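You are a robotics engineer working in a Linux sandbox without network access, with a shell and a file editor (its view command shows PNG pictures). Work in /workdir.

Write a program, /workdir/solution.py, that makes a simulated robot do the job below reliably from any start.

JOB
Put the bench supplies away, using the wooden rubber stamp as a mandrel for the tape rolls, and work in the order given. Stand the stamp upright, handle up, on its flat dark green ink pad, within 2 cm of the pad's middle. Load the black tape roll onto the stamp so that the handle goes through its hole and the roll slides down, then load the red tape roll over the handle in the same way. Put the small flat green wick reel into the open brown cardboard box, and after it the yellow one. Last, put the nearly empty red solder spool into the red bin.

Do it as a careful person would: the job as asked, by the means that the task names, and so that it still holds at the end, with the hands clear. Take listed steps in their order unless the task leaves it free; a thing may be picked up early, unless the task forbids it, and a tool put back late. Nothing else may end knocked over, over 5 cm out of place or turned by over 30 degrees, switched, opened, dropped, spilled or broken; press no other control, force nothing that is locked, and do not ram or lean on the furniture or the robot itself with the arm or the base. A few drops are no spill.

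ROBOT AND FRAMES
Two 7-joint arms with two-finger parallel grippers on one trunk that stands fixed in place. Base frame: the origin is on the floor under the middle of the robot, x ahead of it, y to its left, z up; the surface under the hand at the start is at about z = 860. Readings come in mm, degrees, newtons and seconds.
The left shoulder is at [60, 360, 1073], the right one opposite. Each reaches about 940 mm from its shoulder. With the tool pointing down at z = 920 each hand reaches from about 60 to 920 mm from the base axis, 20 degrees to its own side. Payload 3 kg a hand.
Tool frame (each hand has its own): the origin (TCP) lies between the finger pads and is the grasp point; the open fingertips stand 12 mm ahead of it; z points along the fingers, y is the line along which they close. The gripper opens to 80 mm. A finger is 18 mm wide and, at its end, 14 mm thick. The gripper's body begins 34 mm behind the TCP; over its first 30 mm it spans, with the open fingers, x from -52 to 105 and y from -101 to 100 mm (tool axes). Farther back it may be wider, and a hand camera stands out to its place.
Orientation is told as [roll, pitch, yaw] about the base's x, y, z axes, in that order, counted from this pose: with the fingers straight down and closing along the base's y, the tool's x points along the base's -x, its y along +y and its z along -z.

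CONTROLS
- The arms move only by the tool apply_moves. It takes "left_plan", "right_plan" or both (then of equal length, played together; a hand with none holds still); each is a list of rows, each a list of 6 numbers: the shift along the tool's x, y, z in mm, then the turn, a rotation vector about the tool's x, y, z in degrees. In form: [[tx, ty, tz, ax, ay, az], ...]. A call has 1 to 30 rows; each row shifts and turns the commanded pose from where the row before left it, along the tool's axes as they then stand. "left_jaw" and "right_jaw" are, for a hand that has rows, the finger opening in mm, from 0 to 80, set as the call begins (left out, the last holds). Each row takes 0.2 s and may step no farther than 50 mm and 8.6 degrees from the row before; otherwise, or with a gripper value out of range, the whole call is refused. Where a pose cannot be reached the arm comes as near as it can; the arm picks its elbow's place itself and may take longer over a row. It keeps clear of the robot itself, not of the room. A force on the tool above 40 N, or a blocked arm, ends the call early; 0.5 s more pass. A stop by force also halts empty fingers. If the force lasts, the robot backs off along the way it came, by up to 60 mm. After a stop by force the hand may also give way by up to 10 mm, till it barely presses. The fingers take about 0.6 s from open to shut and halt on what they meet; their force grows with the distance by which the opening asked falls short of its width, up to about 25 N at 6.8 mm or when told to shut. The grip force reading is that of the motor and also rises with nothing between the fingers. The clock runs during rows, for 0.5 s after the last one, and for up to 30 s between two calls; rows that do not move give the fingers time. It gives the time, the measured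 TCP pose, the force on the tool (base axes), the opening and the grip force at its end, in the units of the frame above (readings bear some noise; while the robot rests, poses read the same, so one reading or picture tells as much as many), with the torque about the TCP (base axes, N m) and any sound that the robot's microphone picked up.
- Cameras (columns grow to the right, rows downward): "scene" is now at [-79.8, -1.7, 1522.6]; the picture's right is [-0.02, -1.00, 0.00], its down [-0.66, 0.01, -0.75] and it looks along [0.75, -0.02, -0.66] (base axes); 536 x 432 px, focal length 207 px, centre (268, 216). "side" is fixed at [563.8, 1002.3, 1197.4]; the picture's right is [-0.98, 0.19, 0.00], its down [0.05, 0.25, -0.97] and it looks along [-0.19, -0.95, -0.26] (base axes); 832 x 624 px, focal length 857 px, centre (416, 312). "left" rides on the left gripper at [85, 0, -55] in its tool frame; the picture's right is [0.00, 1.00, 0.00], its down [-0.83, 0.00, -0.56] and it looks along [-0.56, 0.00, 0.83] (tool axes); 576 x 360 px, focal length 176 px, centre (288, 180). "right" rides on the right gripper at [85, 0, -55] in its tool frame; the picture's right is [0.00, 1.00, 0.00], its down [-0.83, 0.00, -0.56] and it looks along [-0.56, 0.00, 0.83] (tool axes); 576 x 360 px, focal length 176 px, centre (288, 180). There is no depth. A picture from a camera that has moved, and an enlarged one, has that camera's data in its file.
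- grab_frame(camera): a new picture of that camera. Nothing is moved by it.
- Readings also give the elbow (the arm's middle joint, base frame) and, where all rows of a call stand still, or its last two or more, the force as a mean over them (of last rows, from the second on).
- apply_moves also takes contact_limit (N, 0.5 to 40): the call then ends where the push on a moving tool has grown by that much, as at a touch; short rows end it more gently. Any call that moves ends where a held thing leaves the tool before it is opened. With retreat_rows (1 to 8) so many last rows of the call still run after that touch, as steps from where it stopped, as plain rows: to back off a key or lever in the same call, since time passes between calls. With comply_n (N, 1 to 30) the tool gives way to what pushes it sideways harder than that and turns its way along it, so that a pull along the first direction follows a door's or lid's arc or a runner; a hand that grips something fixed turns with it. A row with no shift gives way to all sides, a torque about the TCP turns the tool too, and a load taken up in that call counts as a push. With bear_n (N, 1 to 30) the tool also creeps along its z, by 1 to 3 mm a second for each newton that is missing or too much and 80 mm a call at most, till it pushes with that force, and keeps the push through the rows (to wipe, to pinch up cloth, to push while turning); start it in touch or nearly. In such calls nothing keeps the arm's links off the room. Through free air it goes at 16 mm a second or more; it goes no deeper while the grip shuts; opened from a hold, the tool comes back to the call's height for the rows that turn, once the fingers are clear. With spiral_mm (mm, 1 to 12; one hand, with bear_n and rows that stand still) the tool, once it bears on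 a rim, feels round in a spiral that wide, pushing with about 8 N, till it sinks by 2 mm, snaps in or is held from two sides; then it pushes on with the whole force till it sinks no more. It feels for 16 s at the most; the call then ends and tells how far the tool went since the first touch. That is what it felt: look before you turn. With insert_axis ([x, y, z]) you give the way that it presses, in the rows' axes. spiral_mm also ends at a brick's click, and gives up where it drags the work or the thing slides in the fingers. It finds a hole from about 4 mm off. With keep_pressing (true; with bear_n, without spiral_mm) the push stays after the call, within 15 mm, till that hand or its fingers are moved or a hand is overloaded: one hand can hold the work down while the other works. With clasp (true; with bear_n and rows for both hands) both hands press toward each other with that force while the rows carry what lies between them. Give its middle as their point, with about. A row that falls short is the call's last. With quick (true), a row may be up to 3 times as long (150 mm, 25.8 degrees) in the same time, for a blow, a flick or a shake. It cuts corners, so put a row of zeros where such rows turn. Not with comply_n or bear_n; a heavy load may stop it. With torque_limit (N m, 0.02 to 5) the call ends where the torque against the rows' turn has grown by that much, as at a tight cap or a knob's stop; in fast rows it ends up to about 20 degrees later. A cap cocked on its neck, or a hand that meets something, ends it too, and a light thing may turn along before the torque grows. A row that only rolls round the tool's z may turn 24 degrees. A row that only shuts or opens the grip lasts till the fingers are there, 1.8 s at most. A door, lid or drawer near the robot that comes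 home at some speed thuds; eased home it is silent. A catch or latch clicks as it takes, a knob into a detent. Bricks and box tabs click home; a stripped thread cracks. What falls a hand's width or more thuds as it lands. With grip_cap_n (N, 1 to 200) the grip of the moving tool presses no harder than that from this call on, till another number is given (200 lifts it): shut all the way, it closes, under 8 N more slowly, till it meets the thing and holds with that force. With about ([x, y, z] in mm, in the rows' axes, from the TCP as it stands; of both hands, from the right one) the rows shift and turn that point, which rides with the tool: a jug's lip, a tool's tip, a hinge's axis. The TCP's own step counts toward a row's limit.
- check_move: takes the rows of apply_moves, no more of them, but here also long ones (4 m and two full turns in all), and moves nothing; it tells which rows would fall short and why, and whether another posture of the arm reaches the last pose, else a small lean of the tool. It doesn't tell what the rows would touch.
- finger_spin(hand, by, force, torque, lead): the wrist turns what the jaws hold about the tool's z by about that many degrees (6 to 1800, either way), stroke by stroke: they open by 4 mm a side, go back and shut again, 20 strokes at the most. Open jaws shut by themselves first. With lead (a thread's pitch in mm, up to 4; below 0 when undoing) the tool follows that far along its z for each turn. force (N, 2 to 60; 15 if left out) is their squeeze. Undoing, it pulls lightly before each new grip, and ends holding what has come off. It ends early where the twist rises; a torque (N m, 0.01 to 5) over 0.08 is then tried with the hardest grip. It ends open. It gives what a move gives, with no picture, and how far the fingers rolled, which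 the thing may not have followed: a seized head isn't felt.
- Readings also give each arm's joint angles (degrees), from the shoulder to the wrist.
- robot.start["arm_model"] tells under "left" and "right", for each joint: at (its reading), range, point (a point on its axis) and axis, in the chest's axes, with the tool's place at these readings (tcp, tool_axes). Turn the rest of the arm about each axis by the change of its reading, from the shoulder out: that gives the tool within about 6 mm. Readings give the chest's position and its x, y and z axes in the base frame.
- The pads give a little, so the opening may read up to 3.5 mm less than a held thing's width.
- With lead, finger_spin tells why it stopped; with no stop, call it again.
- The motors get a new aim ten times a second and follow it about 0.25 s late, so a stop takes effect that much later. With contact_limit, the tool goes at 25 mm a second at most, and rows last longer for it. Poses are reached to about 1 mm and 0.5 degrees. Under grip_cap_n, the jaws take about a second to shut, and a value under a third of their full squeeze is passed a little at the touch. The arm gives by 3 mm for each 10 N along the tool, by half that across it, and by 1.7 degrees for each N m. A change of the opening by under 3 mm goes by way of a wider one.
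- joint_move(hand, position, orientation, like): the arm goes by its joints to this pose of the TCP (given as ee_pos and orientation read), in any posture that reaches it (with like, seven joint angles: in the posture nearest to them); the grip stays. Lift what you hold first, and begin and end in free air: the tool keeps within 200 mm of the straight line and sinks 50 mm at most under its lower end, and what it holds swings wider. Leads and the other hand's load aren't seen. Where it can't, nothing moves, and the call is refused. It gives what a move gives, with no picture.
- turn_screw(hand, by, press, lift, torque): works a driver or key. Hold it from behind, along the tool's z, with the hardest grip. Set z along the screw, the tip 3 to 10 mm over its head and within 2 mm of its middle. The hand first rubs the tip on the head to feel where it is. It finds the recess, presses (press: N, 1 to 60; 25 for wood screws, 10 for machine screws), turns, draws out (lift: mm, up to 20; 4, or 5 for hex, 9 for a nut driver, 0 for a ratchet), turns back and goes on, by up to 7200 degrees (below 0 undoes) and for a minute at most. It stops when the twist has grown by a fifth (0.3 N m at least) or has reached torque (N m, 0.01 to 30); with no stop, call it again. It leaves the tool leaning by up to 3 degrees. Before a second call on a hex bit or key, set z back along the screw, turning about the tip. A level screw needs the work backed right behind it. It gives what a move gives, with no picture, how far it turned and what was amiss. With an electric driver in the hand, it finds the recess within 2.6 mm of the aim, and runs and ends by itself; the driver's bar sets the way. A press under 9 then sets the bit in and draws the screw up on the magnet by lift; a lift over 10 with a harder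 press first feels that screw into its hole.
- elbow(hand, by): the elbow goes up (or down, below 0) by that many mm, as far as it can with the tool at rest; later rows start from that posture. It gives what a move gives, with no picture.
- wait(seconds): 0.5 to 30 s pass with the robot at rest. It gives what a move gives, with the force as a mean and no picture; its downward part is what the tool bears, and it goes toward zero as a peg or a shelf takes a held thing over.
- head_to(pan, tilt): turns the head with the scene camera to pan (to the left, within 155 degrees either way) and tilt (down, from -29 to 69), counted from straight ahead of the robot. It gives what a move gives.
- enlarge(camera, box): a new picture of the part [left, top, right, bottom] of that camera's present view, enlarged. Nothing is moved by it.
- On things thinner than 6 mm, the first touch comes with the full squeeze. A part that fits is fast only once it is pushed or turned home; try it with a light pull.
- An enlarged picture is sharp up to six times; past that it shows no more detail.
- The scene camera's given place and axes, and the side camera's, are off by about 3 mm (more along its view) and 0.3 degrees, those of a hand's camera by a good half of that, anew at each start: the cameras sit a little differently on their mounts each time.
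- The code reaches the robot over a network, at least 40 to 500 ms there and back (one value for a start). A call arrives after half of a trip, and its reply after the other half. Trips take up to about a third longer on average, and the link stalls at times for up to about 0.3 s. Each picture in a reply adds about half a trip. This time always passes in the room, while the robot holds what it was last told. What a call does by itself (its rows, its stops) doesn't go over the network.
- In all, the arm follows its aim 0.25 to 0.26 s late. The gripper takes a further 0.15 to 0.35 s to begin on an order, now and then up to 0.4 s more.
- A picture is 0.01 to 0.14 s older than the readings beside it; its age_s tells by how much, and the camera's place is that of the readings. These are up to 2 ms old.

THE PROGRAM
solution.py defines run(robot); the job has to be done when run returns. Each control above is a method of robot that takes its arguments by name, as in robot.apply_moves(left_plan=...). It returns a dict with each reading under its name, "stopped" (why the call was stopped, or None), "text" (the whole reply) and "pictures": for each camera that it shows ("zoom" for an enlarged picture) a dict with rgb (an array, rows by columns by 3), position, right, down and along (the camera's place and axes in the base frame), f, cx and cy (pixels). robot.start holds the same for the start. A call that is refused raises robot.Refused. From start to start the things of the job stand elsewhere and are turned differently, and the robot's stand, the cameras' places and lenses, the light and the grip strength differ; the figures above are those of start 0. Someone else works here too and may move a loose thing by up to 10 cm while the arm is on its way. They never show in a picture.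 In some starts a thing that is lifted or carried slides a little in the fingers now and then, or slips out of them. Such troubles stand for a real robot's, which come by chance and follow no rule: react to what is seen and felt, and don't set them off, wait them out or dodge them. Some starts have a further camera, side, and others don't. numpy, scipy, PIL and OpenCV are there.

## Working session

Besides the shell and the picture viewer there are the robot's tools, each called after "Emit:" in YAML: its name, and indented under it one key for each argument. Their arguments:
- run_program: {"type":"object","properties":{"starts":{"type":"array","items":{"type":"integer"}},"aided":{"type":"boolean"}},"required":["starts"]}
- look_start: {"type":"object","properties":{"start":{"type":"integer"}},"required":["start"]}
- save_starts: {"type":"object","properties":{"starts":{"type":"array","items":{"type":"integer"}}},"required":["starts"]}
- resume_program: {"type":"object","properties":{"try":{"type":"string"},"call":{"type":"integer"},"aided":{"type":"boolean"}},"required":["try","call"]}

Start 0 reads:
clock: 0.0
left_ee_pos: [538.6, 224.5, 1115.0]
left_orientation: [0.0, 0.0, 0.0]
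left_wrist_force: [-0.3, 0.5, 0.0]
left_ft_torque: [0.01, 0.02, 0.01]
left_finger_gap: 80.0
left_gripper_force: 0.1
left_joint angles: [9.2, -10.5, 6.2, 123.8, 1.2, 66.6, 14.8]
left_elbow: [82.6, 345.0, 1399.7]
right_ee_pos: [476.3, -191.9, 1171.9]
right_orientation: [0.0, 0.0, 0.0]
right_wrist_force: [-0.8, 0.2, -0.8]
right_ft_torque: [0.03, -0.01, -0.03]
right_finger_gap: 79.8
right_gripper_force: 0.0
right_joint angles: [11.1, -20.4, 9.5, 125.0, 3.4, 75.2, 19.1]
right_elbow: [24.1, -353.0, 1398.1]
chest position: [0.0, -0.1, 1073.1]
chest axes: [[1.0, -0.0002, 0.0], [0.0002, 1.0, 0.0], [0.0, 0.0, 1.0]]
head pan, tilt: [-1.2, 41.2]
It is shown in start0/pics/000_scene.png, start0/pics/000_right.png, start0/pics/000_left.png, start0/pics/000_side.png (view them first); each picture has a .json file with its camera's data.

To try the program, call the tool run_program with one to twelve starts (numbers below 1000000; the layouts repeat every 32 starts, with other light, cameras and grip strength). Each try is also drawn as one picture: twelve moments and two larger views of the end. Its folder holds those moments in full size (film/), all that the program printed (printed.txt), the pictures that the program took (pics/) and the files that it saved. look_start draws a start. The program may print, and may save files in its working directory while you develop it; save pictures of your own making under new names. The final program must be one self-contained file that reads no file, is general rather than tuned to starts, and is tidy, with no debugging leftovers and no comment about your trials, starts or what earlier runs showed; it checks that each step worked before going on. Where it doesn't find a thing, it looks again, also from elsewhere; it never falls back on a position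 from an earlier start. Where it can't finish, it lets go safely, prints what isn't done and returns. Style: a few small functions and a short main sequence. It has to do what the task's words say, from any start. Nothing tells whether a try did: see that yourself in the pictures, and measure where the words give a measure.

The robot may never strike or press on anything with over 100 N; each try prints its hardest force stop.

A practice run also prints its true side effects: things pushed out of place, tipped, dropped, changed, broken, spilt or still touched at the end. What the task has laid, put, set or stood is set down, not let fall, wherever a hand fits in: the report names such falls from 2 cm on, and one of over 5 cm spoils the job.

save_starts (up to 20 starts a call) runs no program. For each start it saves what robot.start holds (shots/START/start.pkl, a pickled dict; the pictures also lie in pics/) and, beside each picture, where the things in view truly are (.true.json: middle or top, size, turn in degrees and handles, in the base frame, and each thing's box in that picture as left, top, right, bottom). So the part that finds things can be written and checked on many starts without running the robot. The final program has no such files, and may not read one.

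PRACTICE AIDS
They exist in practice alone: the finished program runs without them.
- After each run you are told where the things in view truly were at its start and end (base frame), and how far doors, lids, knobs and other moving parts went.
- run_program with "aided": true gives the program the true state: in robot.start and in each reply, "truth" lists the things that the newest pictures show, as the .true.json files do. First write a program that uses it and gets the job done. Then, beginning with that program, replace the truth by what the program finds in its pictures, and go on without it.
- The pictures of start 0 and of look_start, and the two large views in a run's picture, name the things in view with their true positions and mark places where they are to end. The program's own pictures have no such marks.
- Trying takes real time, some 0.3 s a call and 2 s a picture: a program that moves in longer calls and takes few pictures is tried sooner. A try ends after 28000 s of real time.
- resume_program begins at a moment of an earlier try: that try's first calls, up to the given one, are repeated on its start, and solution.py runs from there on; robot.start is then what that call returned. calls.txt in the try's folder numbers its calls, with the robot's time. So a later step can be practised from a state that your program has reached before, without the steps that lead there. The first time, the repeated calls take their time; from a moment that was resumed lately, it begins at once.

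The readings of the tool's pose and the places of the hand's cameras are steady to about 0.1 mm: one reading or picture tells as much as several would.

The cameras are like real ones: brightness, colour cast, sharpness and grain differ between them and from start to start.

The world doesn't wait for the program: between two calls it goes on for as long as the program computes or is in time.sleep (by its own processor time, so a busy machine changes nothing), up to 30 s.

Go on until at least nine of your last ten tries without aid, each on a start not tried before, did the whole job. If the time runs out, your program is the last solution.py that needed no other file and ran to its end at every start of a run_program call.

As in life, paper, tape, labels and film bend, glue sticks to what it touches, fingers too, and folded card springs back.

```bash
cd /workdir; ls -laR . | head -50; nproc; free -g; python3 -c "import cv2, numpy, scipy; print(cv2.__version__, numpy.__version__, scipy.__version__)"; python3 --version; pip list 2>/dev/null
```

```text
.:
total 16
drwxr-xr-x  4 agent agent 4096 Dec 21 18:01 .
drwxr-xr-x 22 root  root  4096 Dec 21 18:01 ..
drwxr-xr-x  2 agent agent 4096 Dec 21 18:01 pics
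drwxr-xr-x  3 agent agent 4096 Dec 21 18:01 start0

./pics:
total 8
drwxr-xr-x 2 agent agent 4096 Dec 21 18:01 .
drwxr-xr-x 4 agent agent 4096 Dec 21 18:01 ..

./start0:
total 12
drwxr-xr-x 3 agent agent 4096 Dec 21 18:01 .
drwxr-xr-x 4 agent agent 4096 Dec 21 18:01 ..
drwxr-xr-x 2 agent agent 4096 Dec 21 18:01 pics

./start0/pics:
total 1660
drwxr-xr-x 2 agent agent   4096 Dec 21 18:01 .
drwxr-xr-x 3 agent agent   4096 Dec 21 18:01 ..
-rw-r--r-- 1 agent agent    195 Jan  1  1970 000_left.json
-rw-r--r-- 1 agent agent 294231 Jan  1  1970 000_left.png
-rw-r--r-- 1 agent agent    190 Jan  1  1970 000_right.json
-rw-r--r-- 1 agent agent 311553 Jan  1  1970 000_right.png
-rw-r--r-- 1 agent agent    196 Jan  1  1970 000_scene.json
-rw-r--r-- 1 agent agent 360194 Jan  1  1970 000_scene.png
-rw-r--r-- 1 agent agent    197 Jan  1  1970 000_side.json
-rw-r--r-- 1 agent agent 703942 Jan  1  1970 000_side.png
2
               total        used        free      shared  buff/cache   available
Mem:               3           0           3           0           0           3
Swap:              0           0           0
4.12.0 2.3.5 1.16.1
Python 3.13.15
```

View /workdir/start0/pics/000_scene.png

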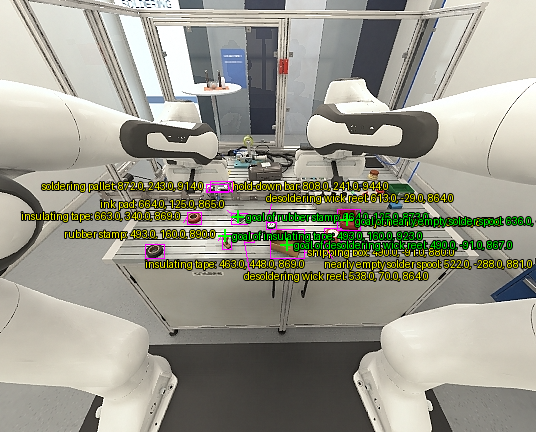

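View /workdir/start0/pics/000_right.png

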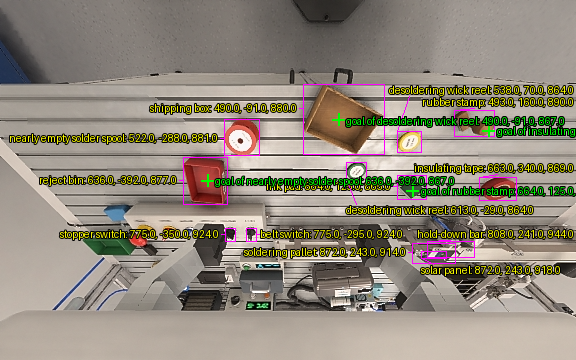

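View /workdir/start0/pics/000_left.png

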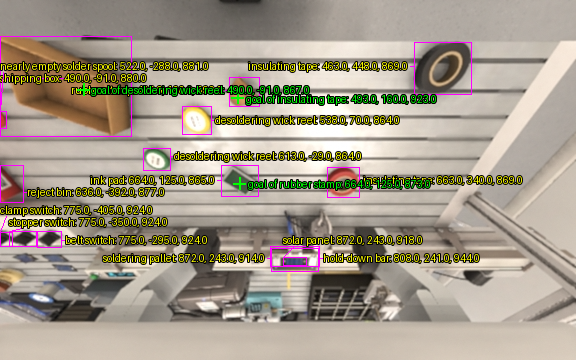

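View /workdir/start0/pics/000_side.png

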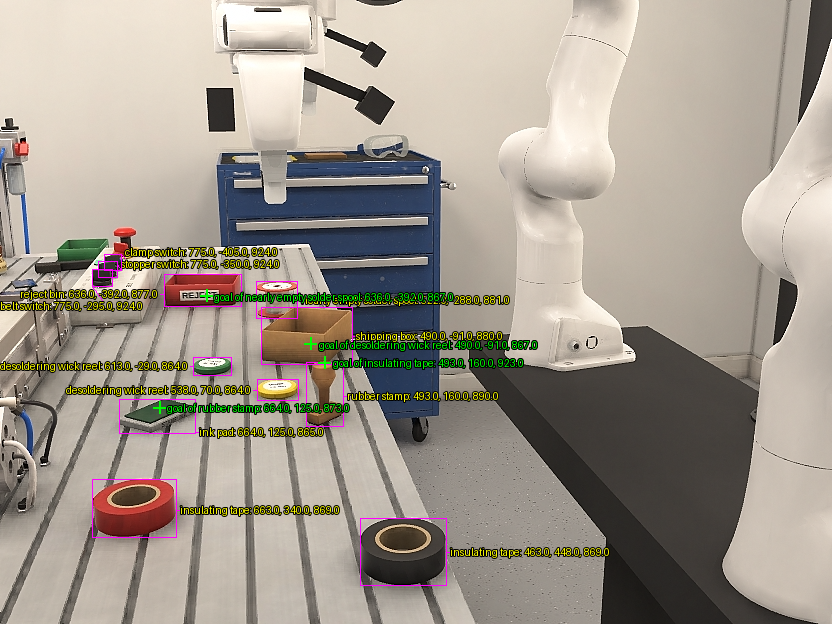

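Emit:
save_starts:
  starts: [0,1,2,3,4,5,6,7,8,9,10,11,12,13,14,15,16,17,18,19]

```text
shots/0: start.pkl, pics/000_scene.true.json, pics/000_right.true.json, pics/000_left.true.json, pics/000_side.true.json
shots/1: start.pkl, pics/000_scene.true.json, pics/000_right.true.json, pics/000_left.true.json, pics/000_side.true.json
shots/2: start.pkl, pics/000_scene.true.json, pics/000_right.true.json, pics/000_left.true.json, pics/000_side.true.json
shots/3: start.pkl, pics/000_scene.true.json, pics/000_right.true.json, pics/000_left.true.json, pics/000_side.true.json
shots/4: start.pkl, pics/000_scene.true.json, pics/000_right.true.json, pics/000_left.true.json, pics/000_side.true.json
shots/5: start.pkl, pics/000_scene.true.json, pics/000_right.true.json, pics/000_left.true.json, pics/000_side.true.json
shots/6: start.pkl, pics/000_scene.true.json, pics/000_right.true.json, pics/000_left.true.json, pics/000_side.true.json
shots/7: start.pkl, pics/000_scene.true.json, pics/000_right.true.json, pics/000_left.true.json, pics/000_side.true.json
shots/8: start.pkl, pics/000_scene.true.json, pics/000_right.true.json, pics/000_left.true.json, pics/000_side.true.json
shots/9: start.pkl, pics/000_scene.true.json, pics/000_right.true.json, pics/000_left.true.json, pics/000_side.true.json
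shots/10: start.pkl, pics/000_scene.true.json, pics/000_right.true.json, pics/000_left.true.json, pics/000_side.true.json
shots/11: start.pkl, pics/000_scene.true.json, pics/000_right.true.json, pics/000_left.true.json, pics/000_side.true.json
shots/12: start.pkl, pics/000_scene.true.json, pics/000_right.true.json, pics/000_left.true.json, pics/000_side.true.json
shots/13: start.pkl, pics/000_scene.true.json, pics/000_right.true.json, pics/000_left.true.json, pics/000_side.true.json
shots/14: start.pkl, pics/000_scene.true.json, pics/000_right.true.json, pics/000_left.true.json, pics/000_side.true.json
shots/15: start.pkl, pics/000_scene.true.json, pics/000_right.true.json, pics/000_left.true.json, pics/000_side.true.json
shots/16: start.pkl, pics/000_scene.true.json, pics/000_right.true.json, pics/000_left.true.json, pics/000_side.true.json
shots/17: start.pkl, pics/000_scene.true.json, pics/000_right.true.json, pics/000_left.true.json, pics/000_side.true.json
shots/18: start.pkl, pics/000_scene.true.json, pics/000_right.true.json, pics/000_left.true.json, pics/000_side.true.json
shots/19: start.pkl, pics/000_scene.true.json, pics/000_right.true.json, pics/000_left.true.json, pics/000_side.true.json
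```

```bash
cd /workdir; cat start0/pics/*.json; ls shots shots/0 shots/0/pics
```

```text
{"position": [453.6, 224.9, 1171.2], "right": [-0.0001, 1.0, -0.0005], "down": [0.8272, 0.0004, 0.5619], "along": [0.5619, -0.0004, -0.8272], "f": 175.9, "cx": 288.0, "cy": 180.0, "age_s": 0.038}{"position": [391.2, -191.6, 1226.4], "right": [0.0, 1.0, -0.0004], "down": [0.827, 0.0002, 0.5622], "along": [0.5622, -0.0003, -0.827], "f": 175.9, "cx": 288.0, "cy": 180.0, "age_s": 0.047}{"position": [-79.8, -1.7, 1522.6], "right": [-0.0211, -0.9998, 0.0], "down": [-0.6582, 0.0139, -0.7527], "along": [0.7526, -0.0159, -0.6583], "f": 206.6, "cx": 268.0, "cy": 216.0, "age_s": 0.045}{"position": [563.8, 1002.3, 1197.4], "right": [-0.9811, 0.1936, 0.0], "down": [0.0497, 0.2517, -0.9665], "along": [-0.1872, -0.9482, -0.2566], "f": 857.2, "cx": 416.0, "cy": 312.0, "age_s": 0.032}shots:
0
1
10
11
12
13
14
15
16
17
18
19
2
3
4
5
6
7
8
9

shots/0:
pics
start.pkl

shots/0/pics:
000_left.json
000_left.png
000_left.true.json
000_right.json
000_right.png
000_right.true.json
000_scene.json
000_scene.png
000_scene.true.json
000_side.json
000_side.png
000_side.true.json
```

```bash
cd /workdir; cat shots/0/pics/000_side.true.json; echo; python3 -c "
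import pickle
s=pickle.load(open('shots/0/start.pkl','rb'))
for k,v in s.items():
    if k=='pictures':
        for c,p in v.items(): print(c,{a:(b if a!='rgb' else b.shape) for a,b in p.items()})
    else: print(k,repr(v))
"
```

```text
{"time_s": 0.0, "things": [{"name": "rubber stamp", "centre": [493.0, 160.0, 890.0], "size": [40.0, 26.0, 60.0], "yaw": 42.0, "tilt": 0, "foot_top_z": [860.0, 920.0], "box": [306, 362, 343, 426]}, {"name": "ink pad", "centre": [664.0, 125.0, 865.0], "size": [64.0, 46.0, 11.0], "yaw": -131.0, "tilt": 0, "foot_top_z": [860.0, 870.0], "box": [119, 399, 195, 433]}, {"name": "insulating tape", "centre": [463.0, 448.0, 869.0], "size": [62.0, 62.0, 19.0], "yaw": -30.0, "tilt": 0, "foot_top_z": [860.0, 879.0], "box": [360, 518, 446, 585]}, {"name": "insulating tape", "centre": [663.0, 340.0, 869.0], "size": [62.0, 62.0, 19.0], "yaw": 86.0, "tilt": 0, "foot_top_z": [860.0, 879.0], "box": [92, 479, 176, 537]}, {"name": "desoldering wick reel", "centre": [613.0, -29.0, 864.0], "size": [46.0, 45.0, 9.0], "yaw": -27.0, "tilt": 0, "foot_top_z": [860.0, 869.0], "box": [193, 357, 231, 375]}, {"name": "shipping box", "centre": [490.0, -91.0, 880.0], "size": [120.0, 85.0, 40.0], "yaw": 67.0, "tilt": 0, "foot_top_z": [860.0, 900.0], "box": [261, 307, 352, 364]}, {"name": "desoldering wick reel", "centre": [538.0, 70.0, 864.0], "size": [46.0, 45.0, 9.0], "yaw": -177.0, "tilt": 0, "foot_top_z": [860.0, 869.0], "box": [257, 379, 298, 400]}, {"name": "nearly empty solder spool", "centre": [522.0, -288.0, 881.0], "size": [62.0, 59.0, 42.0], "yaw": 32.0, "tilt": 0, "foot_top_z": [860.0, 902.0], "box": [256, 281, 297, 318]}, {"name": "reject bin", "centre": [636.0, -392.0, 877.0], "size": [110.0, 80.0, 35.0], "yaw": 173.0, "tilt": 0, "foot_top_z": [860.0, 895.0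], "box": [164, 274, 241, 306]}, {"name": "hold-down bar", "centre": [808.0, 241.0, 944.0], "moves": "slides", "axis": [0.0, 0.0, 1.0], "now": -0.1, "shut_open": [0.0, 14.0]}, {"name": "solar panel", "centre": [872.0, 243.0, 918.0], "size": [58.0, 36.0, 3.0], "yaw": -90.0, "tilt": 0, "foot_top_z": [917.0, 920.0]}, {"name": "soldering pallet", "centre": [872.0, 243.0, 914.0], "size": [115.0, 85.0, 11.0], "yaw": -90.0, "tilt": 0, "foot_top_z": [909.0, 920.0]}, {"name": "belt switch", "centre": [775.0, -295.0, 924.0], "handles": [[775.0, -295.0, 929.0]], "moves": "turns", "axis": [0.0, 0.0, -1.0], "pivot": [775.0, -295.0, 912.0], "now": 50.0, "shut_open": [0.0, 100.0], "box": [92, 269, 112, 286]}, {"name": "stopper switch", "centre": [775.0, -350.0, 924.0], "handles": [[775.0, -350.0, 929.0]], "moves": "turns", "axis": [0.0, 0.0, -1.0], "pivot": [775.0, -350.0, 912.0], "now": 0.0, "shut_open": [0.0, 90.0], "box": [98, 261, 117, 277]}, {"name": "clamp switch", "centre": [775.0, -405.0, 924.0], "handles": [[775.0, -405.0, 929.0]], "moves": "turns", "axis": [0.0, 0.0, -1.0], "pivot": [775.0, -405.0, 912.0], "now": 0.0, "shut_open": [0.0, 90.0], "box": [104, 254, 121, 270]}]}
stopped None
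text 'clock: 0.0\nleft_ee_pos: [538.6, 224.5, 1115.0]\nleft_orientation: [0.0, 0.0, 0.0]\nleft_wrist_force: [-0.3, 0.5, 0.0]\nleft_ft_torque: [0.01, 0.02, 0.01]\nleft_finger_gap: 80.0\nleft_gripper_force: 0.1\nleft_joint angles: [9.2, -10.5, 6.2, 123.8, 1.2, 66.6, 14.8]\nleft_elbow: [82.6, 345.0, 1399.7]\nright_ee_pos: [476.3, -191.9, 1171.9]\nright_orientation: [0.0, 0.0, 0.0]\nright_wrist_force: [-0.8, 0.2, -0.8]\nright_ft_torque: [0.03, -0.01, -0.03]\nright_finger_gap: 79.8\nright_gripper_force: 0.0\nright_joint angles: [11.1, -20.4, 9.5, 125.0, 3.4, 75.2, 19.1]\nright_elbow: [24.1, -353.0, 1398.1]\nchest position: [0.0, -0.1, 1073.1]\nchest axes: [[1.0, -0.0002, 0.0], [0.0002, 1.0, 0.0], [0.0, 0.0, 1.0]]\nhead pan, tilt: [-1.2, 41.2]'
clock 0.0
left_ee_pos [538.6, 224.5, 1115.0]
left_orientation [0.0, 0.0, 0.0]
left_wrist_force [-0.3, 0.5, 0.0]
left_ft_torque [0.01, 0.02, 0.01]
left_finger_gap 80.0
left_gripper_force 0.1
left_joint angles [9.2, -10.5, 6.2, 123.8, 1.2, 66.6, 14.8]
left_elbow [82.6, 345.0, 1399.7]
right_ee_pos [476.3, -191.9, 1171.9]
right_orientation [0.0, 0.0, 0.0]
right_wrist_force [-0.8, 0.2, -0.8]
right_ft_torque [0.03, -0.01, -0.03]
right_finger_gap 79.8
right_gripper_force 0.0
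right_joint angles [11.1, -20.4, 9.5, 125.0, 3.4, 75.2, 19.1]
right_elbow [24.1, -353.0, 1398.1]
chest position [0.0, -0.1, 1073.1]
chest axes [[1.0, -0.0002, 0.0], [0.0002, 1.0, 0.0], [0.0, 0.0, 1.0]]
head pan, tilt [-1.2, 41.2]
scene {'position': array([ -79.8,   -1.7, 1522.6]), 'right': array([-0.0211, -0.9998,  0.    ]), 'down': array([-0.6582,  0.0139, -0.7527]), 'along': array([ 0.7526, -0.0159, -0.6583]), 'f': 206.6, 'cx': 268.0, 'cy': 216.0, 'age_s': 0.045, 'rgb': (432, 536, 3)}
right {'position': array([ 391.2, -191.6, 1226.4]), 'right': array([ 0.e+00,  1.e+00, -4.e-04]), 'down': array([8.270e-01, 2.000e-04, 5.622e-01]), 'along': array([ 5.622e-01, -3.000e-04, -8.270e-01]), 'f': 175.9, 'cx': 288.0, 'cy': 180.0, 'age_s': 0.047, 'rgb': (360, 576, 3)}
left {'position': array([ 453.6,  224.9, 1171.2]), 'right': array([-1.e-04,  1.e+00, -5.e-04]), 'down': array([8.272e-01, 4.000e-04, 5.619e-01]), 'along': array([ 5.619e-01, -4.000e-04, -8.272e-01]), 'f': 175.9, 'cx': 288.0, 'cy': 180.0, 'age_s': 0.038, 'rgb': (360, 576, 3)}
side {'position': array([ 563.8, 1002.3, 1197.4]), 'right': array([-0.9811,  0.1936,  0.    ]), 'down': array([ 0.0497,  0.2517, -0.9665]), 'along': array([-0.1872, -0.9482, -0.2566]), 'f': 857.2, 'cx': 416.0, 'cy': 312.0, 'age_s': 0.032, 'rgb': (624, 832, 3)}
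arm_model {'left': {'at': [9.23, -10.46, 6.18, 123.77, 1.22, 66.64, 14.82], 'range': [[-164.0, 164.0], [-99.0, 99.0], [-164.0, 164.0], [6.0, 174.0], [-164.0, 164.0], [-33.0, 179.0], [-209.0, 119.0]], 'point': [[60.0, 360.0, 0.0], [60.0, 360.0, 0.0], [3.4, 369.2, 310.8], [81.6, 347.5, 325.6], [453.5, 247.2, 249.1], [453.5, 247.2, 249.1], [538.6, 224.7, 142.1]], 'axis': [[0.0, 0.0, -1.0], [0.1605, 0.987, 0.0], [0.1792, -0.0291, -0.9834], [0.2641, 0.9643, 0.0195], [-0.8874, 0.235, 0.3965], [0.2559, 0.9667, -0.0001], [0.0001, 0.0, 1.0]], 'slides': [False, False, False, False, False, False, False], 'tcp': [538.6, 224.7, 42.1], 'tool_axes': [[-1.0, 0.0001, 0.0001], [0.0001, 1.0, 0.0], [-0.0001, 0.0, -1.0]]}, 'right': {'at': [11.07, -20.44, 9.46, 125.03, 3.4, 75.18, 19.08], 'range': [[-164.0, 164.0], [-99.0, 99.0], [-164.0, 164.0], [6.0, 174.0], [-164.0, 164.0], [-33.0, 179.0], [-209.0, 119.0]], 'point': [[60.0, -360.0, 0.0], [60.0, -360.0, 0.0], [-48.3, -381.2, 296.1], [23.9, -353.2, 324.5], [393.1, -220.4, 305.9], [393.1, -220.4, 305.9], [476.3, -191.7, 198.9]], 'axis': [[0.0, 0.0, 1.0], [-0.192, 0.9814, 0.0], [-0.3427, -0.0671, 0.937], [-0.3405, 0.9385, -0.0574], [0.9137, 0.3159, -0.2558], [-0.3268, 0.9451, 0.0], [0.0001, 0.0, -1.0]], 'slides': [False, False, False, False, False, False, False], 'tcp': [476.3, -191.7, 98.9], 'tool_axes': [[-1.0, 0.0001, -0.0001], [0.0001, 1.0, 0.0], [0.0001, 0.0, -1.0]]}}
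```

Emit:
save_starts:
  starts: [20,21]

```text
shots/20: start.pkl, pics/000_scene.true.json, pics/000_right.true.json, pics/000_left.true.json, pics/000_side.true.json
shots/21: start.pkl, pics/000_scene.true.json, pics/000_right.true.json, pics/000_left.true.json, pics/000_side.true.json
```

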